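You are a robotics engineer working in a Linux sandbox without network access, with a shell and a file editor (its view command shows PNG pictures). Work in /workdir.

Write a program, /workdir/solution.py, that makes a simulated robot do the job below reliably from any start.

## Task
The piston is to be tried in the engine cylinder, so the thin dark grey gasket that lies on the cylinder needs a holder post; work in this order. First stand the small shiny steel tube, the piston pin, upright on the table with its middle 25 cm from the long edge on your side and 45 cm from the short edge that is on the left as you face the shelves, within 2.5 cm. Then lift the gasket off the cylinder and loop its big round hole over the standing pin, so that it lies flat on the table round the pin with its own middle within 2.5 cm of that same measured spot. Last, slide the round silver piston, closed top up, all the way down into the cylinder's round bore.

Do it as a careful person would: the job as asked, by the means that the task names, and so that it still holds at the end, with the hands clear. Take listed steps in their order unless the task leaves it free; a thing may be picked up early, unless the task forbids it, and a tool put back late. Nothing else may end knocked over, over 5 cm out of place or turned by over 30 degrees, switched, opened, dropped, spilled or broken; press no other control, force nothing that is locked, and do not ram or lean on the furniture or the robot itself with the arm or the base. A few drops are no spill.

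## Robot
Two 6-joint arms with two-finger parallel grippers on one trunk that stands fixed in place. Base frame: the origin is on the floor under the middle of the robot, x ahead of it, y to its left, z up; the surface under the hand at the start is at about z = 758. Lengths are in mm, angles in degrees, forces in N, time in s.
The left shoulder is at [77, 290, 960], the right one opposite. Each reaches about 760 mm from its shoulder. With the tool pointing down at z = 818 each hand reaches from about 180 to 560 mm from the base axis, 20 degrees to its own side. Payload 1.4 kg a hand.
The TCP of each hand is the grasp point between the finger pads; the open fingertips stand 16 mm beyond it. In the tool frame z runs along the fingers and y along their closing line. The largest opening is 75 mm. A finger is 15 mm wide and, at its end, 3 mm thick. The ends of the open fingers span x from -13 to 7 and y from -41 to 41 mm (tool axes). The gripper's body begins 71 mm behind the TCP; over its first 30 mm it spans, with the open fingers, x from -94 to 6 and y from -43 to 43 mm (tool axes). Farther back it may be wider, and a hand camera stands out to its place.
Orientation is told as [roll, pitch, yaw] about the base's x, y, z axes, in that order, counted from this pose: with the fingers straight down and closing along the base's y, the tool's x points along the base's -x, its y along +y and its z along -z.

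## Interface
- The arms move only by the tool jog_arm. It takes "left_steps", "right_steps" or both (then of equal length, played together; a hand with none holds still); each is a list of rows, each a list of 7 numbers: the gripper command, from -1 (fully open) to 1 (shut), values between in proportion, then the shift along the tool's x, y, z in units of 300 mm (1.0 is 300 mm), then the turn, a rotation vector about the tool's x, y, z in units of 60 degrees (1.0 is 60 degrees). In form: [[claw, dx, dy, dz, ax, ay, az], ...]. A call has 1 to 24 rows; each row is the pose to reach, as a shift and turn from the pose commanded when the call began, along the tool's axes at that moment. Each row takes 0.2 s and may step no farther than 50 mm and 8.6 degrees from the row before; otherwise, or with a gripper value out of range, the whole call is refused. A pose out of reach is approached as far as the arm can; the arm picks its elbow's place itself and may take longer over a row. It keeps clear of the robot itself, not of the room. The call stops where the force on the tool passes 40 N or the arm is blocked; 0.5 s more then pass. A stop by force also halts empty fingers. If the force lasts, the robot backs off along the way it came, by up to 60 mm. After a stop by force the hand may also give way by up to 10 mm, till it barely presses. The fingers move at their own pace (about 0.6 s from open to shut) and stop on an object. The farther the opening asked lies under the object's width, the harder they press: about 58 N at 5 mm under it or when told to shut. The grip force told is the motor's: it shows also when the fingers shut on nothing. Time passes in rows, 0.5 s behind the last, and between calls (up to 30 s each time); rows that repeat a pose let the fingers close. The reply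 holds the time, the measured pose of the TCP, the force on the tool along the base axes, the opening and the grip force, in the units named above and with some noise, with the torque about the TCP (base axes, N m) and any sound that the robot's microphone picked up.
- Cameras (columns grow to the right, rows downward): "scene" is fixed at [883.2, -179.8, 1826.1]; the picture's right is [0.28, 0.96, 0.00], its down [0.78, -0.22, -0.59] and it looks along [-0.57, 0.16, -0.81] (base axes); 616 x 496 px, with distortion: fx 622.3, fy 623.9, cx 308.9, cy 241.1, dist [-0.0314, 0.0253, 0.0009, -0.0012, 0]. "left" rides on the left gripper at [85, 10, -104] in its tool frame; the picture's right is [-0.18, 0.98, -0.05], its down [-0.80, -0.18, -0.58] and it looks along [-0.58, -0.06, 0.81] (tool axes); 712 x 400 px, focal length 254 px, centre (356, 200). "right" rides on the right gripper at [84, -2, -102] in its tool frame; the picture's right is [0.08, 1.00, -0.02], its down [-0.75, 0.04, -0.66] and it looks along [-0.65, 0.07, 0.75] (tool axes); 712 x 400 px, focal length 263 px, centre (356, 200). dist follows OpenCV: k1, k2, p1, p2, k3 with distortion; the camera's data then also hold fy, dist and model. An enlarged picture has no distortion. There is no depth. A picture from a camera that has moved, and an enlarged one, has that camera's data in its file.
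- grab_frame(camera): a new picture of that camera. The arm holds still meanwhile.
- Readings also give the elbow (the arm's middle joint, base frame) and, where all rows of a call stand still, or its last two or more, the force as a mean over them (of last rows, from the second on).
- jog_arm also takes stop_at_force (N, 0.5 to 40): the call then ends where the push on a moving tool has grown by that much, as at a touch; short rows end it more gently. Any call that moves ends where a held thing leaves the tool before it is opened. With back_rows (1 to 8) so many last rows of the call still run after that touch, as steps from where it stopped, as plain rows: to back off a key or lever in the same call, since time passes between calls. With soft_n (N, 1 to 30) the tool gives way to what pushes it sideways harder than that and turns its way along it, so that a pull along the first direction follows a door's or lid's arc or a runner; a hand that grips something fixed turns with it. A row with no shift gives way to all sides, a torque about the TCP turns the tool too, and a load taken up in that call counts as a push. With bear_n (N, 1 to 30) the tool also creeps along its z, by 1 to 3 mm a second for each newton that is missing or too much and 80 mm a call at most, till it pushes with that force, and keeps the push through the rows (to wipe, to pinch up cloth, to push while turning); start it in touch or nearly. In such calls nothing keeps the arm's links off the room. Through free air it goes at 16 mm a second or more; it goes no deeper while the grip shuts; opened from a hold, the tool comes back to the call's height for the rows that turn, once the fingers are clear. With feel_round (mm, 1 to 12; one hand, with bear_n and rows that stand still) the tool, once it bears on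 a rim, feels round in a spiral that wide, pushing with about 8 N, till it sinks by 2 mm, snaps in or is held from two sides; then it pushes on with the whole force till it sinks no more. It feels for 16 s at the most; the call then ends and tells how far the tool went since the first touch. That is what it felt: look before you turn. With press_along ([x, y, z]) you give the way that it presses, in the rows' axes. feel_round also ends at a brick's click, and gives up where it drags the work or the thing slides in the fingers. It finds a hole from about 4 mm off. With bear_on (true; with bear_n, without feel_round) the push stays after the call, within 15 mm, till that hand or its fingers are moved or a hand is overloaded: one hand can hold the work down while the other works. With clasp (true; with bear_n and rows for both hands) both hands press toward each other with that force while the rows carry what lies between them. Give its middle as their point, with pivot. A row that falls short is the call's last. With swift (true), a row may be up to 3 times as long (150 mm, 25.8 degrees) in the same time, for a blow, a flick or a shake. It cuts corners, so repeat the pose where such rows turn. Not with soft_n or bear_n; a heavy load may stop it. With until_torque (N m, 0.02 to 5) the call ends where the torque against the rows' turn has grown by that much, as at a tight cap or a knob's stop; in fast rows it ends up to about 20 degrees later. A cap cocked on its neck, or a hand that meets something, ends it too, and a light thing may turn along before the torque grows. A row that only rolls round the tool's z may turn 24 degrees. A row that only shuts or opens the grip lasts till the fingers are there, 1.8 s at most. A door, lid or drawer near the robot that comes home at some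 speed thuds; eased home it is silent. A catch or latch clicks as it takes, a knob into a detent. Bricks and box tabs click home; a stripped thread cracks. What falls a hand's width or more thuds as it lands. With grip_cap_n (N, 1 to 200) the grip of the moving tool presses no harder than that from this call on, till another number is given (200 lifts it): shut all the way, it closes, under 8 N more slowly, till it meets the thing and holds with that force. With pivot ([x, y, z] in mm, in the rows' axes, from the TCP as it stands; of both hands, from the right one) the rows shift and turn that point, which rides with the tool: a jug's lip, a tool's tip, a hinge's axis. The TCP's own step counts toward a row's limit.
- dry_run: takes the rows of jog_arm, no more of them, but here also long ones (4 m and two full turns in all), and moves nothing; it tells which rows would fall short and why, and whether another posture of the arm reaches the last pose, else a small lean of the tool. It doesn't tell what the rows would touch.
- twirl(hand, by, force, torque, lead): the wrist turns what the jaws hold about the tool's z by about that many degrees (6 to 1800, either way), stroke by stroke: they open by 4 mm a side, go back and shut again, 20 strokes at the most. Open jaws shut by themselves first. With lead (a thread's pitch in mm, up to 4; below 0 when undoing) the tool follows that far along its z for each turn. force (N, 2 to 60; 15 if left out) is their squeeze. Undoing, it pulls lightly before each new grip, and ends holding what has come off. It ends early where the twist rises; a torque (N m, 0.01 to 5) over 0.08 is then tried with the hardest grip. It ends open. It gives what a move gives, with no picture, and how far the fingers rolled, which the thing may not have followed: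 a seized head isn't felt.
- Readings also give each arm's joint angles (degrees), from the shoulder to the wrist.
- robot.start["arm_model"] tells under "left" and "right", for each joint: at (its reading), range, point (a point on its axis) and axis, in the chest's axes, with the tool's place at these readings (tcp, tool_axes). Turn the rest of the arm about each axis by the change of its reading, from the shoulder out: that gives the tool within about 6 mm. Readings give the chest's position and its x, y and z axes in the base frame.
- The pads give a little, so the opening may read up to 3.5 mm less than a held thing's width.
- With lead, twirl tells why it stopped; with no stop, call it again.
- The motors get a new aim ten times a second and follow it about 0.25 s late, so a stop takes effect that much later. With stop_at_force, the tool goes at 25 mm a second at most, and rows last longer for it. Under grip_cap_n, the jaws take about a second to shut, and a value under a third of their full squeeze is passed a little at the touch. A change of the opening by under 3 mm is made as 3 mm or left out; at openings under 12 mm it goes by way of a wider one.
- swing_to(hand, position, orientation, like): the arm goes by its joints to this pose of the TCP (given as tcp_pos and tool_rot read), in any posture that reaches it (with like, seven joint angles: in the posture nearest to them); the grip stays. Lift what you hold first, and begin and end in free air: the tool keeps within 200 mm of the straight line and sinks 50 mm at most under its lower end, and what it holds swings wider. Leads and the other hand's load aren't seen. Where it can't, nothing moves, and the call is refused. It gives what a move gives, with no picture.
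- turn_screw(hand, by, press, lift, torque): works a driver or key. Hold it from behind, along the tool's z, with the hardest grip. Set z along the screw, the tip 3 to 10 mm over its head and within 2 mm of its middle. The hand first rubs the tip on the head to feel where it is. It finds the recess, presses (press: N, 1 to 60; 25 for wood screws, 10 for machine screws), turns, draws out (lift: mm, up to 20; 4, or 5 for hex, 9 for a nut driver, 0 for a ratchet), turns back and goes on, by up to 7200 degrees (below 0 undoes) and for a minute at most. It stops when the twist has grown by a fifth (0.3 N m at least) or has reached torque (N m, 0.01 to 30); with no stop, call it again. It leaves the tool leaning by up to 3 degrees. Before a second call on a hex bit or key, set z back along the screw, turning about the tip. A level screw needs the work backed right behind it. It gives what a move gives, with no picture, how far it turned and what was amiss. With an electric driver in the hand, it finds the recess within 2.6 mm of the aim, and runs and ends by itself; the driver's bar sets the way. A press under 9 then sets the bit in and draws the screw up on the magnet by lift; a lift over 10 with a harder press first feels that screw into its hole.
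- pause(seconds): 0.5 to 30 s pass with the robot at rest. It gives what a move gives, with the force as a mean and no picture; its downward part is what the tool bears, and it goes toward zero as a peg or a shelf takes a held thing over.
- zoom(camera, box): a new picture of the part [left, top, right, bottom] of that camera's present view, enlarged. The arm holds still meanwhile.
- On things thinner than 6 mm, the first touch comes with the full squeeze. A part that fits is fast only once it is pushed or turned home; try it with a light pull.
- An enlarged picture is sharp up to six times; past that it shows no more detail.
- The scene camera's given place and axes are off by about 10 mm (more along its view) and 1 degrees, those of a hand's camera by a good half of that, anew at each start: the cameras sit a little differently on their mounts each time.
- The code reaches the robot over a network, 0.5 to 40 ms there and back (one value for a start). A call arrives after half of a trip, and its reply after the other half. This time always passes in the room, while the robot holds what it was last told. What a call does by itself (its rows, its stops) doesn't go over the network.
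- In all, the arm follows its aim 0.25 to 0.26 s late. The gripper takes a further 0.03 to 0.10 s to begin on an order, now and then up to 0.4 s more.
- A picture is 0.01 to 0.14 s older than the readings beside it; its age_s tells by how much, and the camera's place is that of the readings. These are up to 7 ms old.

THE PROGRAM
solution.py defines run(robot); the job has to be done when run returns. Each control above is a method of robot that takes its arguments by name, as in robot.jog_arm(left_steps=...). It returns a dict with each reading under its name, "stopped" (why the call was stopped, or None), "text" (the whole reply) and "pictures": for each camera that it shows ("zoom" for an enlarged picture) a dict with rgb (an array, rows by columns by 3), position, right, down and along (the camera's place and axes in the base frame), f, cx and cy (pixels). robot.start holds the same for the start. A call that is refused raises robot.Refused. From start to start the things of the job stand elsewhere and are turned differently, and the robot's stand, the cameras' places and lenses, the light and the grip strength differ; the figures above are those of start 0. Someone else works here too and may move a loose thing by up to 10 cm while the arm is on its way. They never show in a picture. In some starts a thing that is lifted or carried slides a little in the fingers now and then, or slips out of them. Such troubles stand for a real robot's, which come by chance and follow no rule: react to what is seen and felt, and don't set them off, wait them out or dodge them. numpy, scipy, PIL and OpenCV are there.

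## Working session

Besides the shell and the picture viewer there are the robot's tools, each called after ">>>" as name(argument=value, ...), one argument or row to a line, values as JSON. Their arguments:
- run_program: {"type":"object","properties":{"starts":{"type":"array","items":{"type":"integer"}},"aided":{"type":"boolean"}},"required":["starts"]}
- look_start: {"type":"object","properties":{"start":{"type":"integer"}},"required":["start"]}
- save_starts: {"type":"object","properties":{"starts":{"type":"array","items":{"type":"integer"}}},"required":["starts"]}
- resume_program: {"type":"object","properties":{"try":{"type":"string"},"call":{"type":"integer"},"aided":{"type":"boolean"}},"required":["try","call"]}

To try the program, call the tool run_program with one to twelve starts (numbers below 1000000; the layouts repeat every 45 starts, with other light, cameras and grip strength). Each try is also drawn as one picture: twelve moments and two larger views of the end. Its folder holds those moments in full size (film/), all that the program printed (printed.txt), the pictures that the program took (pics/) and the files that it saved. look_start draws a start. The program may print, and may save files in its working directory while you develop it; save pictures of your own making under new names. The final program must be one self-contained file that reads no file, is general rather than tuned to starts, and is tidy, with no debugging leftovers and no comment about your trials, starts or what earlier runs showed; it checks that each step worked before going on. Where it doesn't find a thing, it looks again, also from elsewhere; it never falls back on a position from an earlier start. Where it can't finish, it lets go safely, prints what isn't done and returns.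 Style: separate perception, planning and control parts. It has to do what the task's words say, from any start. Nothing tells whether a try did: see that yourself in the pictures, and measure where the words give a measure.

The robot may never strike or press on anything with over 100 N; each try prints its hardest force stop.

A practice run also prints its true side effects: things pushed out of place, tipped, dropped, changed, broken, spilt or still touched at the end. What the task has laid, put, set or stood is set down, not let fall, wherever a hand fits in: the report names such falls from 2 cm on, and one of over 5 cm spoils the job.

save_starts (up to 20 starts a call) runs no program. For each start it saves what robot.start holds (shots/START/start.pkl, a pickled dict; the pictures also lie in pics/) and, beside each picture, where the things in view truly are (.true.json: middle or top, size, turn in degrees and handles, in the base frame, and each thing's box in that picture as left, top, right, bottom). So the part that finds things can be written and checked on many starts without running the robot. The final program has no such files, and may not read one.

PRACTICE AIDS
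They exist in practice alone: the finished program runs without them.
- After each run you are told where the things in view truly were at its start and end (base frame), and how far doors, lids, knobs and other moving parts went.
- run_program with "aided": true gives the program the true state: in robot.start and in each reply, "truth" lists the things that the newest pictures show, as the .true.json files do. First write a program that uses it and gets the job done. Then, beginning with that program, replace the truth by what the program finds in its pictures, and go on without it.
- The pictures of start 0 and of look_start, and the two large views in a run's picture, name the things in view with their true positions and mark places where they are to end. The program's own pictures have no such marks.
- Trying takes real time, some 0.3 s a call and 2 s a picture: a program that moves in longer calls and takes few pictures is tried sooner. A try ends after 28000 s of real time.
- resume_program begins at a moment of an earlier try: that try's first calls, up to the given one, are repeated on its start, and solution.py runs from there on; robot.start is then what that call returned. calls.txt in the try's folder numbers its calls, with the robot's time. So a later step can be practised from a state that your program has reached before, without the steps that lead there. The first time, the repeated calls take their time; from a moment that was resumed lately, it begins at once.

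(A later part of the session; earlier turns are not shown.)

```bash
cd /workdir && ls && cat build.sh && wc -l src/*.py dev/*.py && cat src/00_head.py src/10_view.py
```

```text
__pycache__
build.sh
dev
mont.py
pics
pnp0.py
runs
shots
solution.py
src
src_old1
start0
summ.py
v
#!/bin/bash
# build.sh dev [extra.py] | final
cd /workdir
if [ "$1" = final ]; then cat src/*.py | grep -v '#DBG' > solution.py; else cat src/*.py $2 dev/wrap.py > solution.py; fi
python3 -m py_compile solution.py && wc -l solution.py
  159 src/00_head.py
  249 src/10_view.py
  233 src/20_survey.py
   55 src/30_table.py
  188 src/35_things.py
  118 src/40_plan.py
  167 src/50_control.py
  118 dev/ba.py
   78 dev/base.py
   27 dev/e1.py
   21 dev/e2.py
   31 dev/e3.py
   21 dev/e4.py
   32 dev/e5.py
   27 dev/e6.py
  102 dev/e7.py
   12 dev/e8.py
   16 dev/fr.py
   30 dev/ld.py
   49 dev/rp.py
    6 dev/t.py
   38 dev/wrap.py
 1777 total
"""Stand the piston pin on a measured spot, loop the gasket over it, put the piston in the bore.

The file has five parts: geometry, perception, planning, control and the job itself.
Lengths are in mm and angles in degrees; poses are 4 x 4 matrices. The world frame is the
robot's base frame as the cameras find it, with the table's top level at z = TABLE_Z.
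"""
import functools
import itertools
from dataclasses import dataclass, replace

import cv2
import numpy as np
from scipy.spatial.transform import Rotation

TABLE_Z = 760.0
SPOT_FROM_LONG_EDGE = 250.0
SPOT_FROM_SHORT_EDGE = 450.0
SPOT_TOLERANCE = 25.0

HANDS = ("left", "right")
MAX_OPENING = 75.0
EX, EY, EZ = np.eye(3)
TOOL_DOWN = np.diag([-1.0, 1.0, -1.0])


class Setback(Exception):
    """A step did not go as planned; the job looks afresh and decides what to do next."""


# ======================================================================================
# Geometry
# ======================================================================================

def turn(vector):
    """Rotation matrix of a rotation vector."""
    return cv2.Rodrigues(np.radians(np.asarray(vector, float)))[0]


def turn_vector(rotation):
    return np.degrees(Rotation.from_matrix(rotation).as_rotvec())


def pose(position=(0, 0, 0), rotation=np.eye(3)):
    result = np.eye(4)
    result[:3, :3], result[:3, 3] = rotation, position
    return result


def inverse(frame):
    return pose(-frame[:3, :3].T @ frame[:3, 3], frame[:3, :3].T)


def carry(frame, points):
    """Points given in a frame, expressed in that frame's parent."""
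    return np.asarray(points, float) @ frame[:3, :3].T + frame[:3, 3]


def shifted(frame, shift):
    return pose(frame[:3, 3] + shift, frame[:3, :3])


def nudged(frame, change):
    """The frame shifted by change[:3] and turned about its own origin by change[3:]."""
    return pose(frame[:3, 3] + change[:3], turn(change[3:]) @ frame[:3, :3])


def difference(goal, frame):
    """The change that nudges the frame onto the goal."""
    return np.r_[goal[:3, 3] - frame[:3, 3], turn_vector(goal[:3, :3] @ frame[:3, :3].T)]


def attitude(yaw, lean=0.0, side=0.0):
    """Tool rotation: heading yaw, fingers swung ahead of straight down by lean, aside by side."""
    return turn(yaw * EZ) @ turn(-lean * EY) @ turn(side * EX) @ TOOL_DOWN


def length(vectors):
    return np.linalg.norm(vectors, axis=-1)


def unit(vectors):
    return vectors / np.maximum(length(vectors), 1e-9)[..., None]


def heading(vector):
    return np.degrees(np.arctan2(vector[1], vector[0]))


def level(yaw):
    """Level unit vectors with these headings."""
    angle = np.radians(yaw)
    return np.stack([np.cos(angle), np.sin(angle), np.zeros_like(angle)], -1)


def wrapped(angle):
    return (angle + 180.0) % 360.0 - 180.0


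def angle_between(a, b):
    return np.degrees(np.arccos(np.clip(unit(a) @ unit(b), -1.0, 1.0)))


def box_distance(points, low, high):
    """Distance of points from an upright box; negative inside."""
    beyond = np.maximum(low - points, points - high)
    return length(np.maximum(beyond, 0)) + np.minimum(beyond.max(-1), 0)


class Linkage:
    """An arm's nominal kinematics, as its motors read them."""

    JOINTS = [0, 1, 3, 4, 5, 6]
    STRAIGHTEST_ELBOW = 22.0

    def __init__(self, start, hand):
        model, chest = start["arm_model"][hand], np.array(start["chest position"])
        self.home = np.array(model["at"])[self.JOINTS]
        self.points = np.array(model["point"])[self.JOINTS] + chest
        self.axes = unit(np.array(model["axis"])[self.JOINTS])
        tool_axes = Rotation.from_matrix(np.array(model["tool_axes"]).T).as_matrix()
        self.tool = pose(chest + model["tcp"], tool_axes)
        self.low, self.high = (np.array(model["range"])[self.JOINTS] + [3.0, -3.0]).T
        self.low[2] = self.STRAIGHTEST_ELBOW

    def chain(self, joints):
        """The tool's pose, and a point on and the direction of each joint's axis."""
        rotation, shift = np.eye(3), np.zeros(3)
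        points, axes = np.empty((6, 3)), np.empty((6, 3))
        for i, angle in enumerate(joints - self.home):
            points[i], axes[i] = rotation @ self.points[i] + shift, rotation @ self.axes[i]
            rotation = rotation @ turn(angle * self.axes[i])
            shift = points[i] - rotation @ self.points[i]
        return pose(shift, rotation) @ self.tool, points, axes

    def forward(self, joints):
        return self.chain(joints)[0]

    def solve(self, goal, seed, slack=0.0):
        """Joint angles that reach the goal, or None; slack widens the joints' ranges."""
        joints, lever = np.array(seed, float), np.r_[1.0, 1.0, 1.0, 3.0, 3.0, 3.0]
        for _ in range(40):
            tool, points, axes = self.chain(joints)
            error = difference(goal, tool) * lever
            if length(error) < 0.01:
                break
            slope = joint_slopes(tool[:3, 3], points, axes) * lever[:, None]
            step = np.linalg.solve(slope.T @ slope + 1e-3 * np.eye(6), slope.T @ error)
            step *= min(1.0, 25.0 / np.abs(step).max())
            before, joints = joints, np.clip(joints + step, self.low - slack, self.high + slack)
            if np.abs(joints - before).max() < 1e-3:
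                break
        return joints if length(error) < 0.2 else None


def joint_slopes(position, points, axes):
    """Shift and turn of a point on the hand per degree of each joint."""
    return np.vstack([np.radians(np.cross(axes, position - points)).T, axes.T])


# ======================================================================================
# Perception: pictures and edges
# ======================================================================================

def gripper_hulls(opening):
    """Corners of convex bodies that enclose the fingers and the palm, in the tool frame."""
    ends = [(7, 0, 16), (7, 3.5, 16), (-5, 0, 16), (-5, 3.5, 16)]
    knees = [(7, 0, -11), (7, 8.5, -11), (-30, 0, -11), (-30, 6, -11)]
    roots = [(7, 2, -65), (7, 27, -65), (7, 27, -52), (-75, 2, -52), (-75, 12, -52)]
    fingers = [(np.array(part) + opening / 2 * EY) * [1, side, 1]
               for part in (ends + knees, knees + roots) for side in (1, -1)]
    half = max(opening / 2 + 27, 45)
    return fingers + [np.array(list(itertools.product((7, -94), (-half, half), (-53, -110))))]


class Station:
    """Where a camera stood for one or more pictures. The survey keeps `pose` up to date."""

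    def __init__(self, camera, picture, posture=None):
        axes = np.array([picture["right"], picture["down"], picture["along"]]).T
        self.camera = camera
        self.stated = pose(picture["position"], Rotation.from_matrix(axes).as_matrix())
        self.pose = self.stated
        self.posture = posture
        self.own_error = np.zeros(6)


class View:
    """An undistorted picture with its camera's geometry."""

    def __init__(self, station, picture):
        self.station = station
        self.lens = np.array([[picture["f"], 0, picture["cx"] - 0.5],
                              [0, picture.get("fy", picture["f"]), picture["cy"] - 0.5],
                              [0, 0, 1]])
        self.rgb = np.ascontiguousarray(picture["rgb"], np.uint8)
        self.free = np.full(self.rgb.shape[:2], 255, np.uint8)
        if picture.get("dist") is not None:
            distortion = np.array(picture["dist"], float)
            self.rgb = cv2.undistort(self.rgb, self.lens, distortion)
            self.free = cv2.undistort(self.free, self.lens, distortion)
        self.free = cv2.erode(np.uint8(self.free == 255), np.ones((5, 5)), borderValue=0)

    @property
    def eye(self):
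        return self.station.pose[:3, 3]

    def project(self, points):
        local = (np.asarray(points, float) - self.eye) @ (self.station.pose[:3, :3] @ self.lens.T)
        return np.where(local[..., 2:] > 1, local[..., :2] / np.maximum(local[..., 2:], 1), -1e4)

    def rays(self, pixels):
        pixels = np.concatenate([pixels, np.ones_like(pixels[..., :1])], -1)
        return pixels @ (self.station.pose[:3, :3] @ np.linalg.inv(self.lens)).T

    def on_plane(self, pixels, z=TABLE_Z):
        rays = self.rays(pixels)
        return self.eye + rays * (z - self.eye[2]) / rays[..., 2:]

    def pixels_per_mm(self, points):
        return self.lens[0, 0] / np.maximum((points - self.eye) @ self.station.pose[:3, 2], 1)

    def hide(self, corners, margin=0):
        """Mark the pixels that a convex body covers."""
        pixels = self.project(corners)
        pixels = pixels[pixels[:, 0] > -1e4]
        if len(pixels) > 2:
            hull = cv2.convexHull(np.clip(pixels, -5000, 5000).round().astype(np.int32))
            cv2.fillConvexPoly(self.free, hull, 0)
            cv2.polylines(self.free, [hull], True, 0, 2 * int(margin) + 1)

    def shows(self, points):
        return sample(self.free, self.project(points), cv2.INTER_NEAREST) > 0

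    def tone(self):
        """Logarithmic brightness and two colour contrasts, which the exposure hardly changes."""
        red, green, blue = cv2.split(np.log(self.rgb.astype(np.float32) + 12))
        colour = cv2.GaussianBlur(np.dstack([red - blue, red - green]), (0, 0), 0.6)
        return np.dstack([(red + green + blue) / 3, colour])

    def tensor(self):
        """Products of the colour gradients: xx, xy and yy."""
        smooth = cv2.GaussianBlur(self.tone, (0, 0), 0.5)
        dx, dy = (cv2.Sobel(smooth, cv2.CV_32F, *order, scale=0.125) for order in ((1, 0), (0, 1)))
        return np.dstack([(dx * dx).sum(2), (dx * dy).sum(2), (dy * dy).sum(2)])

    def edges(self):
        """The pixels that lie on edges, with their normals and strengths."""
        xx, xy, yy = cv2.split(self.tensor)
        gap, angle = np.hypot(xx - yy, 2 * xy), np.arctan2(2 * xy, xx - yy) / 2
        strength = np.sqrt((xx + yy + gap) / 2) - np.sqrt(np.maximum(xx + yy - gap, 0) / 2)
        chosen = np.nonzero((strength > 0.015) & (self.free > 0))
        pixels, here = np.c_[chosen[1], chosen[0]], strength[chosen]
        normals = np.c_[np.cos(angle[chosen]), np.sin(angle[chosen])]
        before, after = sample(strength, pixels - normals), sample(strength, pixels + normals)
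        peak = (here >= before) & (here > after)
        fraction = (after - before)[peak] / (2 * (2 * here - before - after)[peak])
        return pixels[peak] + fraction[:, None] * normals[peak], normals[peak], here[peak]

    def edges_on_plane(self, z, farthest=1500.0):
        """The edges as they would lie at this height: places, short runs along them, strengths."""
        pixels, normals, strength = self.edges
        below = -unit(self.rays(pixels))[:, 2] > max(abs(self.eye[2] - z) / farthest, 0.2)
        places = self.on_plane(pixels[below], z)
        runs = self.on_plane(pixels[below] + normals[below, ::-1] * [1, -1], z) - places
        return places, runs, strength[below]

    def edge_strength(self, pixels, normals):
        """How much faster the colour changes along the normals than across them."""
        xx, xy, yy = np.moveaxis(sample(self.tensor, pixels), -1, 0)
        nx, ny = normals[..., 0], normals[..., 1]
        along = np.maximum(xx * nx * nx + 2 * xy * nx * ny + yy * ny * ny, 0)
        return np.maximum(np.sqrt(along) - np.sqrt(np.maximum(xx + yy - along, 0)), 0)

    def trace(self, points, tangents):
        """Pixels and picture normals of edge points."""
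        pixels = self.project(points)
        run = unit(self.project(points + 0.1 * tangents) - pixels)
        return pixels, np.stack([run[..., 1], -run[..., 0]], -1)


def sample(image, pixels, method=cv2.INTER_LINEAR):
    """The image's values at any array of pixels; zero outside."""
    flat = np.asarray(pixels, np.float32).reshape(-1, 2)
    rows = np.zeros(((len(flat) // 1024 + 1) * 1024, 2), np.float32)
    rows[:len(flat)] = flat
    values = cv2.remap(image, rows.reshape(-1, 1024, 2), None, method)
    return values.reshape(len(rows), -1)[:len(flat)].reshape(pixels.shape[:-1] + image.shape[2:])


class Chart:
    """A level grid onto which pictures are rectified. Columns run along x and rows along y."""

    def __init__(self, low, high, cell):
        self.low, self.cell = np.array(low, float), cell
        self.size = tuple(int(n) for n in (np.array(high) - self.low) / cell)

    def homography(self, view, z=TABLE_Z):
        origin = np.r_[self.low, z] - view.eye
        basis = np.c_[self.cell * EX, self.cell * EY, origin]
        return view.lens @ view.station.pose[:3, :3].T @ basis

    def draw(self, view, image, z=TABLE_Z):
        return cv2.warpPerspective(image, self.homography(view, z), self.size,
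                                   flags=cv2.INTER_LINEAR | cv2.WARP_INVERSE_MAP)

    def cover(self, view, usable, coarsest, z=TABLE_Z):
        """The cells that usable pixels show, with no more than `coarsest` mm to a pixel."""
        x = np.float32(self.low[0] - view.eye[0] + self.cell * np.arange(self.size[0]))[None]
        y = np.float32(self.low[1] - view.eye[1] + self.cell * np.arange(self.size[1]))[:, None]
        height, along = view.eye[2] - z, view.station.pose[:3, 2]
        ahead = x * along[0] + y * along[1] - height * along[2] > 10
        fine = x * x + y * y + height ** 2 < coarsest * height * view.lens[0, 0]
        return ahead & fine & (self.draw(view, np.float32(usable), z) > 0.99)

    def places(self, cells, z=TABLE_Z):
        flat = self.low + self.cell * np.asarray(cells, float)
        return np.concatenate([flat, np.full_like(flat[..., :1], z)], -1)


def polyline(corners, spacing, closed=False, trim=0.0):
    """Edge points and tangents along straight lines through the corners."""
    corners = np.array(corners, float)
    ends = np.roll(corners, -1, 0) if closed else corners[1:]
    points, tangents = [], []
    for a, b in zip(corners, ends):
        span = length(b - a) - 2 * trim
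        count = max(1, round(span / spacing))
        points += [a + unit(b - a) * (trim + span * (i + 0.5) / count) for i in range(count)]
        tangents += [unit(b - a)] * count
    return np.array(points), np.array(tangents)


def circle(radius, count, centre=(0, 0, 0)):
    """Edge points and tangents round a level circle."""
    angles = np.arange(count) * 360.0 / count
    return centre + radius * level(angles), level(angles + 90)


def joined(*parts):
    return tuple(np.concatenate(columns) for columns in zip(*parts))


def edge_evidence(view, points, tangents, faint=0.03):
    """From 0 to 1, how clearly each edge point shows; and whether it is in view at all."""
    pixels, normals = view.trace(points, tangents)
    strength = view.edge_strength(pixels, normals)
    shown = sample(view.free, pixels, cv2.INTER_NEAREST) > 0
    return shown * strength ** 2 / (strength ** 2 + faint ** 2), shown


def nearest_edges(view, pixels, normals, reach):
    """Offsets along the normals to the best edge within reach (pixels), and its strength."""
    steps = np.arange(-np.ceil(2 * reach) - 1, np.ceil(2 * reach) + 2) / 2
    line = pixels[:, None] + steps[:, None] * normals[:, None]
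    beside = normals[:, None, ::-1] * [1, -1]
    profile = np.mean([view.edge_strength(line + k * beside, normals[:, None])
                       for k in (-1, 0, 1)], 0)
    before, here, after = profile[:, :-2], profile[:, 1:-1], profile[:, 2:]
    peaks = np.where((here >= before) & (here > after), here, 0)
    merit = peaks / (peaks + 0.08) * np.exp(-(steps[1:-1] / reach) ** 2)
    best = np.arange(len(pixels)), merit.argmax(1)
    bend = np.maximum(2 * here[best] - before[best] - after[best], 1e-6)
    fraction = np.clip((after[best] - before[best]) / (2 * bend), -0.5, 0.5)
    return steps[1:-1][best[1]] + fraction / 2, peaks[best]


def fit_edges(views, outline, guess, spread, reaches):
    """Fit a shape's parameters to the edges in the views.

    outline(parameters, view) gives edge points, their tangents and which of them face the view.
    `spread` is the guess's uncertainty, and `reaches` says how far (mm) edges are sought in each
    round. Returns the parameters and, for each view, the share of the outline that is in view
    and the share of that part which lies on edges.
    """
    guess, spread = np.array(guess, float), np.array(spread, float)
    free = np.flatnonzero(spread)
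    values, shares = guess.copy(), np.zeros((len(views), 2))
    for reach in reaches:
        slopes, misses, weights = [np.zeros((0, len(free)))], [np.zeros(0)], [np.zeros(0)]
        for index, view in enumerate(views):
            points, tangents, facing = outline(values, view)
            used = facing & view.shows(points)
            shares[index] = used.sum() / max(facing.sum(), 1), 0
            if used.sum() < 5:
                continue
            pixels, normals = view.trace(points[used], tangents[used])
            scale = np.median(view.pixels_per_mm(points[used]))
            offsets, strength = nearest_edges(view, pixels, normals, max(reach * scale, 1.5))
            noise = np.hypot(0.35, 0.25 * reach * scale)
            moved = [view.project(outline(values + 0.01 * spread * row, view)[0][used])
                     for row in np.eye(len(values))[free]]
            slopes.append(((np.array(moved) - pixels) * normals).sum(2).T / 0.01 / noise)
            misses.append(offsets / noise)
            weights.append(strength ** 2 / (strength ** 2 + 0.03 ** 2))
            near = np.abs(offsets) < np.hypot(0.8, 0.4 * scale)
            shares[index, 1] = np.mean(near & (strength > 0.02))
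        slope, miss, weight = map(np.concatenate, (slopes, misses, weights))
        prior, step = (values - guess)[free] / spread[free], np.zeros(len(free))
        for _ in range(5):
            weighted = slope.T * (0.3 * weight / (1 + (miss - slope @ step) ** 2))
            step = np.linalg.solve(weighted @ slope + np.eye(len(free)), weighted @ miss - prior)
        values[free] += step * spread[free]
    return values, shares
```

```bash
cd /workdir && cat src/20_survey.py src/30_table.py
```

```text
# ======================================================================================
# Perception: where the hands and cameras truly are
# ======================================================================================

@dataclass
class Posture:
    """An arm's joints as read, how far each has slipped in its play, and the gripper's opening."""

    joints: np.ndarray
    play: np.ndarray
    opening: float


class TrueArm:
    """Maps an arm's readings to the pose that its hand truly has.

    The errors are the base's pose, each joint's zero, each joint's sag under its gravity torque
    and the camera's pose on the wrist. The fingers are placed by where the camera sees them.
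    """

    PLAY = np.array([0.14, 0.03, 0.01, 0.01, 0.055, 0.03])
    USUAL = np.r_[np.zeros(12), 0, 0.04, 0.07, 0.3, 0.1, 0, np.zeros(6)]
    SPREAD = np.r_[5, 5, 12, 0.5, 1, 2, 0.01, 1.5, 1.5, 3, 2.5, 3,
                   0.001, 0.04, 0.06, 0.2, 0.3, 0.001, 5, 5, 6, 0.6, 0.6, 0.6]
    LINK_WEIGHTS = np.array([0.0, 13.0, 7.5, 4.0, 4.0, 5.0])

    def __init__(self, linkage, picture):
        self.linkage = linkage
        self.errors = self.USUAL.copy()
        self.stated_mount = inverse(linkage.tool) @ Station("", picture).stated
        self.tool_in_camera = inverse(self.stated_mount)

    def camera(self, posture, stated=None):
        """The camera's true pose, and its slopes with respect to the errors."""
        tool, points, axes = self.linkage.chain(posture.joints)
        stated = tool @ self.stated_mount if stated is None else stated
        centres = np.vstack([points[1:], carry(tool, (-44, 0, -90))])
        torques = np.array([np.cross(self.LINK_WEIGHTS[i:] @ (centres[i:] - points[i]), -EZ)
                            @ axes[i] for i in range(6)]) / 1000
        base, zero, sag, mount = self.errors.reshape(4, 6)
        to_world = np.kron(np.eye(2), tool[:3, :3])
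        bent = self.linkage.forward(posture.joints + posture.play + zero + sag * torques)
        footing = nudged(pose(points[0]), base) @ pose(-points[0])
        true = footing @ bent @ inverse(tool) @ nudged(stated, to_world @ mount)
        by_joint = joint_slopes(stated[:3, 3], points, axes)
        by_base = np.c_[np.eye(6, 3), joint_slopes(true[:3, 3], points[:1], np.eye(3))]
        return true, np.c_[by_base, by_joint, by_joint * torques, to_world]

    def tool(self, joints, play=0.0):
        return self.camera(Posture(joints, play, 0.0))[0] @ self.tool_in_camera

    def solve(self, goal, seed, play=0.0, slack=0.0):
        """The readings at which the tool truly has this pose, or None."""
        joints = seed
        for widening in (slack + 7.0, slack + 2.0, slack):
            read = goal @ inverse(self.tool(joints, play)) @ self.linkage.forward(joints)
            joints = self.linkage.solve(read, joints, widening)
            if joints is None:
                break
        return joints


def finger_outline(opening):
    """The outer edges and the tips of the fingers' front faces, in the tool frame."""
    parts = []
    for side in (1, -1):
        tip, start, knee, root = (np.array([(6.5, 1.5, 16), (7, 2.55, 15), (7, 7.4, -11.6),
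                                            (7, 22.7, -48)]) + opening / 2 * EY) * [1, side, 1]
        parts += [polyline([start, knee, root], 1.9), ([tip, tip], [EY, EY])]
    return joined(*parts)


def find_fingers(views, stated_mount):
    """The tool's pose in the frame of its camera, from pictures of the open fingers."""
    points, tangents = finger_outline(MAX_OPENING)
    stated = inverse(stated_mount)
    sight = unit(16 * EZ - stated_mount[:3, 3])
    grid = itertools.product(np.arange(-14, 14.1, 2), np.arange(-14, 14.1, 0.7), range(-18, 19, 2))
    shifts = np.array(list(grid)) @ np.array([np.cross(EY, sight), EY, sight])
    evidence = 0
    for view in views[:3]:
        tool = view.station.pose @ stated
        evidence += edge_evidence(view, carry(tool, points[::2] + shifts[:, None]),
                                  tangents[::2] @ tool[:3, :3].T, 0.06)[0].mean(1)

    def outline(change, view):
        tool = view.station.pose @ stated @ nudged(np.eye(4), change)
        return carry(tool, points), tangents @ tool[:3, :3].T, np.ones(len(points), bool)

    change, shares = fit_edges(views, outline, np.r_[shifts[evidence.argmax()], 0, 0, 0],
                               [5, 5, 5, 0.4, 0.3, 0.4], (2, 2, 1, 0.7, 0.5))
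    dbg('fingers', change, shares[:, 1])  #DBG
    if np.median(shares[:, 1]) < 0.5:
        raise Setback("a hand's camera does not show its fingers")
    return stated @ nudged(np.eye(4), change)


class Survey:
    """Calibrates arms and cameras by matching the table's wood grain between pictures."""

    CHART = Chart((60, -560), (860, 740), 1.5)
    PATCH = 18
    OWN_SPREAD = np.array([0.3, 0.3, 0.3, 0.06, 0.06, 0.06])

    def __init__(self, arms):
        self.arms = arms
        self.views, self.matches = [], {}

    def place(self, station):
        """Bring a station's pose up to date; returns its slopes by its arm's errors."""
        true, slopes = self.arms[station.camera].camera(station.posture, station.stated)
        station.pose = nudged(true, station.own_error)
        return slopes

    def add(self, view, rough):
        """Tie a new wide picture to the earlier ones; `rough` if it may be centimetres off."""
        self.views.append(view)
        for reach in (26, 14, 7) if rough else (7,):
            self.rematch(len(self.views) - 1, reach, {})
            self.adjust((30, 15, 8, 4, 3) if reach > 20 else (6, 3, 2))

    def polish(self):
        """Match all pictures again at their present poses."""
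        grains = {}
        for index in range(1, len(self.views)):
            self.rematch(index, 8, grains)
        self.adjust((4, 3, 2, 2))

    def grain(self, view):
        """The band-passed grain on the chart, and where it is free of other things."""
        cover = self.CHART.cover(view, view.free & (view.rgb.max(2) < 250), 4.0)
        tone = self.CHART.draw(view, cv2.GaussianBlur(view.tone[..., 0], (0, 0), 0.6))

        def band(mask):
            fine, coarse = (cv2.GaussianBlur(tone * mask, (0, 0), s)
                            / (cv2.GaussianBlur(mask, (0, 0), s) + 1e-6) for s in (1, 4))
            return (fine - coarse) * mask

        plain = cover & (np.abs(band(np.float32(cover))) < 0.16)
        plain = cv2.erode(np.float32(plain), np.ones((7, 7)))
        return band(plain), plain

    def partners(self, index, count=6):
        """The earlier pictures that share the most table with this one."""
        columns, rows = (np.arange(0, n, 24) for n in self.CHART.size)
        places = self.CHART.places(np.dstack(np.meshgrid(columns, rows)))
        near = [view.shows(places) & (length(places - view.eye) < 2 * view.lens[0, 0])
                for view in self.views[:index + 1]]
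        return np.argsort([-(near[index] & other).sum() for other in near[:-1]])[:count]

    def rematch(self, index, reach, grains):
        self.matches = {pair: found for pair, found in self.matches.items() if pair[1] != index}
        for other in self.partners(index):
            for key in {index, other} - set(grains):
                grains[key] = self.grain(self.views[key])
            found = self.match(grains[other], grains[index], reach)
            if len(found) >= 5:
                first, second, weights = map(np.array, zip(*found))
                self.matches[other, index] = (self.views[other].project(self.CHART.places(first)),
                                              self.views[index].project(self.CHART.places(second)),
                                              weights)

    def match(self, first, second, reach, stride=22):
        """Pairs of cells with the same grain, each with a weight that is low along the grain."""
        half, rim, found = self.PATCH, self.PATCH + reach, []
        shared = cv2.boxFilter(first[1] * second[1], -1, (2 * half + 1,) * 2)
        for row, column in np.argwhere(shared[rim:-rim:stride, rim:-rim:stride] > 0.9) * stride + rim:
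            patch = first[0][row - half:row + half + 1, column - half:column + half + 1]
            area = second[0][row - rim:row + rim + 1, column - rim:column + rim + 1]
            likeness = cv2.matchTemplate(area, patch, cv2.TM_CCOEFF_NORMED)
            _, best, _, (u, v) = cv2.minMaxLoc(likeness)
            if best < 0.65 or min(u, v) == 0 or max(u, v) == 2 * reach:
                continue
            n = likeness[v - 1:v + 2, u - 1:u + 2].astype(float)
            mixed = (n[0, 2] + n[2, 0] - n[0, 0] - n[2, 2]) / 4
            bend = np.array([[2 * best - n[1, 0] - n[1, 2], mixed],
                             [mixed, 2 * best - n[0, 1] - n[2, 1]]])
            sharpness, directions = np.linalg.eigh(bend)
            if sharpness[0] > 1e-4:
                rest = np.linalg.solve(bend, [(n[1, 2] - n[1, 0]) / 2, (n[2, 1] - n[0, 1]) / 2])
                noise = self.CHART.cell * np.sqrt((1 - best) / sharpness / 40 + 0.08 ** 2)
                found.append(((column, row), np.clip(rest, -1, 1) + (column + u, row + v) - reach,
                              directions.T / noise[:, None]))
        return found

    @staticmethod
    def table_slopes(view, places):
        """How the table points under fixed pixels move with the camera's shift and turn."""
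        rays = places - view.eye
        moves = np.concatenate([np.broadcast_to(np.eye(3), (len(rays), 3, 3)),
                                np.radians(np.cross(np.eye(3), rays[:, None]))], 1)
        moves = moves - moves[..., 2:] * (rays / rays[:, 2:])[:, None]
        return moves[..., :2].transpose(0, 2, 1)

    def adjust(self, tolerances):
        """Robust least squares over the arms' errors and each station's own."""
        stations = [view.station for view in self.views]
        size, own = len(TrueArm.USUAL), 6 * len(stations)
        usual = np.r_[np.zeros(own), TrueArm.USUAL, TrueArm.USUAL]
        spread = np.concatenate([self.OWN_SPREAD] * len(stations) + [TrueArm.SPREAD] * 2)
        for tolerance in tolerances:
            link = np.eye(own, len(usual))
            for i, station in enumerate(stations):
                slopes = self.place(station)
                if slopes is not None:
                    first = own + size * HANDS.index(station.camera)
                    link[6 * i:6 * i + 6, first:first + size] = slopes
            normal, gradient = np.zeros((own, own)), np.zeros(own)
            self.stats = {}  #DBG
            for (i, j), (first, second, weights) in self.matches.items():
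                a, b = self.views[i], self.views[j]
                places = a.on_plane(first)
                miss = (weights @ (places - b.on_plane(second))[:, :2, None])[..., 0]
                slope = weights @ np.dstack([self.table_slopes(a, places),
                                             -self.table_slopes(b, places)])
                trust = (1 + (miss ** 2).sum(1) / tolerance ** 2) ** -0.5
                slope = (slope * trust[:, None, None]).reshape(-1, 12)
                both = np.r_[6 * i:6 * i + 6, 6 * j:6 * j + 6]
                normal[np.ix_(both, both)] += slope.T @ slope
                gradient[both] += slope.T @ (miss * trust[:, None]).ravel()
                self.stats[i, j] = (len(miss), (length(miss) < 4).sum())  #DBG
            values = np.concatenate([s.own_error for s in stations]
                                    + [self.arms[hand].errors for hand in HANDS])
            values -= np.linalg.solve(link.T @ normal @ link + np.diag(spread ** -2),
                                      link.T @ gradient + (values - usual) / spread ** 2)
            for station, error in zip(stations, values[:own].reshape(-1, 6)):
                station.own_error = error
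            for hand, errors in zip(HANDS, values[own:].reshape(2, -1)):
                self.arms[hand].errors = errors
        for station in stations:
            self.place(station)


# ======================================================================================
# Perception: the table's edges
# ======================================================================================

EDGE_BEYOND_WOOD = 2.0


def rim_points(view):
    """Places where the brown top meets the table's pale grey rim, with their outward normals."""
    places, runs, _ = view.edges_on_plane(TABLE_Z, 3.2 * view.lens[0, 0])
    normals = unit(np.cross(runs, EZ))
    probes = places[:, None] + np.array([-9, -7, -5, 4, 6, 8])[:, None] * normals[:, None]
    tones = sample(view.tone, view.project(probes))
    brighter, redder = (tones[:, 3:].mean(1) - tones[:, :3].mean(1)).T[:2]
    outward = -np.sign(redder)
    chosen = view.shows(probes).all(1) & (np.abs(redder) > 0.1) & (brighter * outward > -0.1)
    return places[chosen], (normals * outward[:, None])[chosen]


def best_rim_line(sightings, yaw):
    """Among lines with this outward heading, the best supported: its support and its points.

    Support is the length along which the rim was seen, counted more where views agree on it.
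    """
    outward, along = level(yaw), level(yaw + 90)
    facing = [places[normals @ outward > 0.96] for places, normals in sightings]
    offsets, stretches = np.arange(-900, 1100, 2.5), np.arange(-1200, 1200, 25)
    counts = 0
    for places in facing:
        seen = np.histogram2d(places @ outward, places @ along, (offsets, stretches))[0]
        counts += cv2.boxFilter(seen, -1, (1, 3), normalize=False) > 3
    support = 25 * np.minimum(counts, 3).sum(1) / 3
    points = np.concatenate(facing)
    return support.max(), points[np.abs(points @ outward - offsets[support.argmax()] - 1.25) < 6]


def find_table_corner(views):
    """The frame at the near left corner, x along the long edge and y across the table, or None."""
    sightings = [rim_points(view) for view in views]

    def edges(yaw):
        return best_rim_line(sightings, yaw - 90), best_rim_line(sightings, yaw + 180)

    yaw = max(np.arange(-150, -30, 0.5), key=lambda a: np.prod([line[0] for line in edges(a)]))
    (long_support, long_edge), (short_support, short_edge) = edges(yaw)
    dbg('table', yaw, long_support, short_support)  #DBG
    if min(long_support, short_support) < 130:
        return None
    spans = np.vstack([long_edge - long_edge.mean(0), np.cross(short_edge - short_edge.mean(0), EZ)])
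    run, stray = spans @ level(yaw), spans @ level(yaw + 90)
    rotation = turn((yaw + np.degrees(run @ stray / (run @ run))) * EZ)
    inside = np.median(short_edge @ rotation[:, 0]), np.median(long_edge @ rotation[:, 1])
    return pose(rotation @ np.r_[np.array(inside) - EDGE_BEYOND_WOOD, TABLE_Z], rotation)
```

```bash
cd /workdir && cat src/35_things.py src/40_plan.py
```

```text
# ======================================================================================
# Perception: the things
# ======================================================================================

@dataclass(eq=False)
class Shape:
    """A kind of thing at its usual size. Its origin is the middle of the circle on its top."""

    name: str
    height: float
    circles: tuple
    details: list
    barrel: bool
    symmetry: float
    least_support: float

    def __post_init__(self):
        self.radius = self.circles[0]
        self.face = joined(*(circle(r, 16 + int(r)) for r in self.circles), *self.details)


def mirrored(half):
    """The corners of a level outline that is symmetric about its x axis."""
    return [(x, y, 0) for x, y in half] + [(x, -y, 0) for x, y in half[::-1]]


DECK = mirrored([(-50.7, 25.2), (-25.3, 50.6), (25.9, 50.7), (58.8, 47.7), (75, 41.9), (82.2, 21)])
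SLOT = mirrored([(52.8, 29.3), (72.3, 29.3)])
DECK_DETAILS = [polyline(DECK, 5, closed=True), polyline(SLOT, 5, closed=True, trim=3),
                *(circle(3.9, 6, hole) for hole in mirrored([(-30.3, 32.2), (26.8, 34.6)]))]
POCKETS = [circle(9.9, 12, middle) for middle in mirrored([(-12.75, 12.75), (12.75, 12.75)])]

PIN = Shape("pin", 45.5, (6.9, 4.1), [], True, 1, 0.6)
PISTON = Shape("piston", 38.0, (32.0,), POCKETS, True, 90, 0.5)
GASKET = Shape("gasket", 1.2, (33.1, 36.9), DECK_DETAILS, False, 360, 0.5)
CYLINDER = Shape("cylinder", 66.7, (32.3,), DECK_DETAILS, False, 360, 0.5)


@dataclass
class Thing:
    """A shape as found: its frame, its size and the share of its outline that the pictures show."""

    shape: Shape
    frame: np.ndarray
    scale: float = 1.0
    support: float = 0.0

    @property
    def top(self):
        return self.frame[:3, 3]

    @property
    def axis(self):
        return self.frame[:3, 2]

    @property
    def yaw(self):
        return heading(self.frame[:3, 0])

    @property
    def radius(self):
        return self.scale * self.shape.radius

    @property
    def height(self):
        return self.scale * self.shape.height

    @property
    def foot(self):
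        return self.top - self.height * self.axis

    def at(self, points):
        """Where points of the usual-sized shape are on this thing."""
        return carry(self.frame, self.scale * np.array(points, float))

    def moved(self, motion):
        return replace(self, frame=motion @ self.frame)

    def distance(self, points):
        """How far the points are from a simple body that encloses this thing."""
        local = carry(inverse(self.frame), points) / self.scale
        radius, height = self.shape.radius, self.shape.height
        if self.shape.barrel:
            flat = np.stack([length(local[..., :2]), local[..., 2]], -1)
            return self.scale * box_distance(flat, (-radius, -height), (radius, 0))
        gap = box_distance(local, (-52, -52, -height), (83, 52, 0))
        if self.shape is CYLINDER:
            gap = np.minimum(gap, box_distance(local, (-75, -11, -height), (-50, 11, -15)))
        return self.scale * gap

    @property
    def skin(self):
        """Points round the top and the foot."""
        rim = circle(self.shape.radius, 12) if self.shape.barrel else polyline(DECK, 15, True)
        return self.at(np.vstack([rim[0], rim[0] - self.shape.height * EZ]))

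    def outline(self, view):
        """Edge points, their tangents, and which of them face the view."""
        points, tangents = self.shape.face
        eye = carry(inverse(self.frame), view.eye) / self.scale
        facing = np.full(len(points), eye[2] > 0.1 * length(eye) or not self.shape.barrel)
        if self.shape.barrel:
            radius, height = self.shape.radius, self.shape.height
            half = np.degrees(np.arccos(min(1.0, radius / length(eye[:2]))))
            depths = np.linspace(0.15, 0.8, 10)[:, None, None] * height * EZ
            sides = (radius * level(heading(eye) + np.array([half, -half])) - depths).reshape(-1, 3)
            points, tangents = joined((points, tangents), (sides, np.tile(EZ, (len(sides), 1))))
            facing = np.r_[facing, np.full(len(sides), half > 50)]
        return self.at(points), tangents @ self.frame[:3, :3].T, facing

    def evidence(self, views):
        """How clearly, from 0 to 1, the views show edges where this thing has them."""
        found = [edge_evidence(view, *self.outline(view)[:2]) for view in views]
        return sum(clear.sum() for clear, _ in found) / (sum(shown.sum() for _, shown in found) + 20)


def fit(thing, views, reach=3.0, shift=(5, 5, 1), tilt=0.0, size=0.0):
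    """The thing fitted to the views; shift, tilt and size say how uncertain each still is."""
    def changed(values):
        growth = values[6] * (thing.top[2] - TABLE_Z) * EZ
        return replace(thing, frame=shifted(nudged(thing.frame, values[:6]), growth),
                       scale=thing.scale * (1 + values[6]))

    spread = np.r_[shift, tilt, tilt, 5.0, size]
    reaches = [max(0.5, reach * share) for share in (1, 0.7, 0.45, 0.3, 0.2, 0)]
    values, shares = fit_edges(views, lambda v, view: changed(v).outline(view), np.zeros(7),
                               spread, reaches)
    support = shares[:, 0] @ shares[:, 1] / max(shares[:, 0].sum(), 0.4)
    return replace(changed(values), support=support)


def edge_field(views, chart, z):
    """The views' mean edge directions, as doubled angles, in the plane at height z."""
    field, seen = np.zeros((*chart.size[::-1], 2), np.float32), np.zeros(chart.size[::-1], np.float32)
    for view in views:
        places, runs, strength = view.edges_on_plane(z, 2.0 * view.lens[0, 0])
        cells = ((places[:, :2] - chart.low) / chart.cell).round().astype(int)
        inside = ((cells >= 0) & (cells < chart.size)).all(1)
        weight = length(runs) * strength ** 2 / (strength ** 2 + 0.04 ** 2)
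        votes = weight[:, None] * level(2 * heading(runs.T))[:, :2]
        np.add.at(field, tuple(cells[inside, ::-1].T), votes[inside])
        seen += chart.cover(view, view.free, 3.0, z)
    return cv2.GaussianBlur(field, (0, 0), 1.0) / (seen[..., None] + 2)


def round_places(shape, views, chart, rest, count):
    """The likeliest places of the shape's circles; its foot is `rest` times its scale up."""
    found = []
    for scale in np.arange(0.92, 1.16, 0.03):
        z = TABLE_Z + scale * (rest + shape.height)
        field = edge_field(views, chart, z)
        for size in np.arange(0.93, 1.08, 0.035) if rest else [scale]:
            reach = int(size * max(shape.circles) / chart.cell) + 2
            kernel = np.zeros((2 * reach + 1, 2 * reach + 1, 2), np.float32)
            points, tangents = joined(*(circle(size * r / chart.cell, 360) for r in shape.circles))
            np.add.at(kernel, tuple((points[:, 1::-1].round().astype(int) + reach).T),
                      level(2 * heading(tangents.T))[:, :2] / len(points))
            score = sum(cv2.filter2D(field[..., i], -1, kernel[..., i], borderType=0) for i in (0, 1))
            peaks = np.argwhere((score == cv2.dilate(score, np.ones((9, 9)))) & (score > 0.02))
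            found += [Thing(shape, pose(chart.places(peak[::-1], z)), size, score[tuple(peak)])
                      for peak in peaks[np.argsort(-score[tuple(peaks.T)])[:count]]]
    best = []
    for thing in sorted(found, key=lambda thing: -thing.support):
        if all(length(thing.top - other.top) > 12 for other in best):
            best.append(thing)
    return best[:count]


def best_turn(thing, views):
    turns = [replace(thing, frame=thing.frame @ pose(rotation=turn(yaw * EZ)))
             for yaw in np.arange(0, thing.shape.symmetry, 2)]
    return max(turns, key=lambda turned: turned.evidence(views))


def search(shape, views, low, high, rest=0.0, count=4):
    """Upright things of this shape that the views may show in a region, the likeliest first."""
    things = []
    for guess in round_places(shape, views, Chart(low, high, 1.2), rest, count):
        near = [view for view in views if view.shows(guess.at(shape.face[0])).mean() > 0.5]
        near = sorted(near, key=lambda view: -view.pixels_per_mm(guess.top))[:4]
        sizes = np.arange(0.93, 1.08, 0.035) if rest else [guess.scale]
        turned = max((best_turn(replace(guess, scale=size), near) for size in sizes),
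                     key=lambda thing: thing.evidence(near))
        things.append(fit(turned, near, shift=(5, 5, 1 + rest / 20), size=0.04))
        dbg('   cand', shape.name, guess.top, guess.support, '->', things[-1].top, things[-1].yaw, things[-1].scale, things[-1].support)  #DBG
    return sorted(things, key=lambda thing: -thing.support)


# ======================================================================================
# Planning
# ======================================================================================

PLATFORM = (-150, -440, 0), (145, 440, TABLE_Z + 85)
PAD_END = np.array([1.0, 0.0, 15.0])
IN_SIGHT = np.array([20.0, 0.0, 100.0])
LEANS = (0, 10, 20, 25, 30, 35, 40, 45, 50, 54, 57, 60)
SWINGS = (0, 15, -15, 30, -30, 45, -45, 60, -60, 80, -80)


def tool_at(tool_point, place, rotation):
    """The tool pose with this rotation that has a point of the tool at a place."""
    return pose(place - rotation @ tool_point, rotation)


def hand_balls(arm, opening, load=None):
    """Balls (x, y, z, radius) in the tool frame that enclose the hand and what it holds."""
    hulls = gripper_hulls(opening)
    edges = [np.linspace(a, b, 4) for hull in hulls for a, b in itertools.combinations(hull, 2)]
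    points = np.unique(np.vstack(edges + ([load.skin] if load else [])).round(1), axis=0)
    camera = inverse(arm.true.tool_in_camera)[:3, 3]
    stalk = np.linspace(np.r_[camera, 9], (-44, 0, -160, 9), 8)
    wrist = [(*camera, 19), (-44, 0, -140, 45), (-44, 0, -210, 55), (-115, 0, -190, 45)]
    return np.vstack([np.c_[points, np.zeros(len(points))], stalk, wrist])


def clearance(tool, balls, obstacles, table=True):
    """The least gap between the hand's balls and the obstacles, the platform and the table."""
    centres = carry(tool, balls[:, :3])
    gaps = [thing.distance(centres) for thing in obstacles] + [box_distance(centres, *PLATFORM)]
    return (np.min(gaps + [centres[:, 2] - TABLE_Z] * table, 0) - balls[:, 3]).min()


def bearing(arm, place):
    return heading(place - arm.linkage.points[0])


def reach(arm, tool):
    """Joint angles for a tool pose, with room to spare in every joint, or None."""
    return arm.true.solve(tool, arm.linkage.home)


def attitudes(arm, place, leans=LEANS, swings=SWINGS):
    """Headings and leans for working at a place, the most comfortable first."""
    pairs = sorted(itertools.product(swings, leans), key=lambda p: abs(p[0]) / 3 + abs(p[1]))
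    return [(bearing(arm, place) + swing, lean) for swing, lean in pairs]


def nearest_first(arms, *places):
    return sorted(arms, key=lambda arm: length((places - arm.linkage.points[0])[:, :2]).max())


def workable(arm, tool, opening, obstacles, load=None, rise=40.0):
    """Whether the hand can come down on this pose from `rise` above it and touch nothing."""
    balls = hand_balls(arm, opening, load)
    return (clearance(tool, balls, obstacles, table=False) > 7
            and clearance(tool, balls[balls[:, 3] > 0], []) > 3
            and all(reach(arm, shifted(tool, up * EZ)) is not None for up in (rise, 0)))


def viewpoint(arm, place, obstacles, swing=0.0):
    """A tool pose from which the hand's camera sees a place from close by, or None."""
    for back, lean in itertools.product((0, 40, 90, 160), LEANS[:9]):
        for share in (1.0, 0.5):
            yaw = bearing(arm, place) + share * swing
            tool = tool_at(IN_SIGHT, place - back * level(yaw) + back / 2 * EZ, attitude(yaw, lean))
            if (clearance(tool, hand_balls(arm, arm.opening), obstacles) > 25
                    and reach(arm, tool) is not None):
                return tool
    return None


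def route(arm, goal, obstacles, load=None, gap=15.0):
    """Joint angles that lead up, across and down to the goal, no higher than need be."""
    start, balls = arm.pose, hand_balls(arm, arm.opening, load)
    stride = 14.0 if load else 25.0
    for z in min(start[2, 3], goal[2, 3]) + np.arange(0, 260, 20):
        first, last = (shifted(end, max(z - end[2, 3], 0) * EZ) for end in (start, goal))
        if min(clearance(end, balls, obstacles) for end in (first, last)) < gap:
            continue
        up, over = arm.line(start, arm.joints, first, stride), reach(arm, last)
        down = None if over is None else arm.line(last, over, goal, stride)
        if up is None or down is None:
            continue
        count = int(np.abs(over - up[-1]).max() * 8 / stride) + 2
        for across in (arm.line(first, up[-1], last, stride), list(np.linspace(up[-1], over, count))):
            if across and all(clearance(arm.true.tool(q), balls, obstacles) > gap - 1 for q in across):
                return up + across + down
    raise Setback(f"the {arm.hand} arm finds no free way")


def barrel_grip(thing, depth, yaw, lean):
    """The tool pose that grips an upright round thing down to `depth` under its top."""
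    return tool_at(PAD_END, thing.top - depth * EZ, attitude(yaw, lean))


def pin_depth(lean):
    """How far down the pin is gripped: less deep where the camera would come near the table."""
    return float(np.interp(lean, (40, 60), (26, 8)))


def plan_transfer(arms, thing, target, depth, opening, obstacles, rise):
    """An arm, a lean, and the headings at which it takes an upright thing and sets it on target."""
    for lean in LEANS:
        for arm in nearest_first(arms, thing.top, target.top):
            yaws = []
            for end in (thing, target):
                free = (yaw for yaw, _ in attitudes(arm, end.top, [lean]) if workable(
                    arm, barrel_grip(end, depth(lean), yaw, lean), opening, obstacles, rise=rise))
                yaws.append(next(free, None))
                if yaws[-1] is None:
                    break
            else:
                return arm, lean, *yaws
    raise Setback(f"no arm can move the {thing.shape.name}")
```

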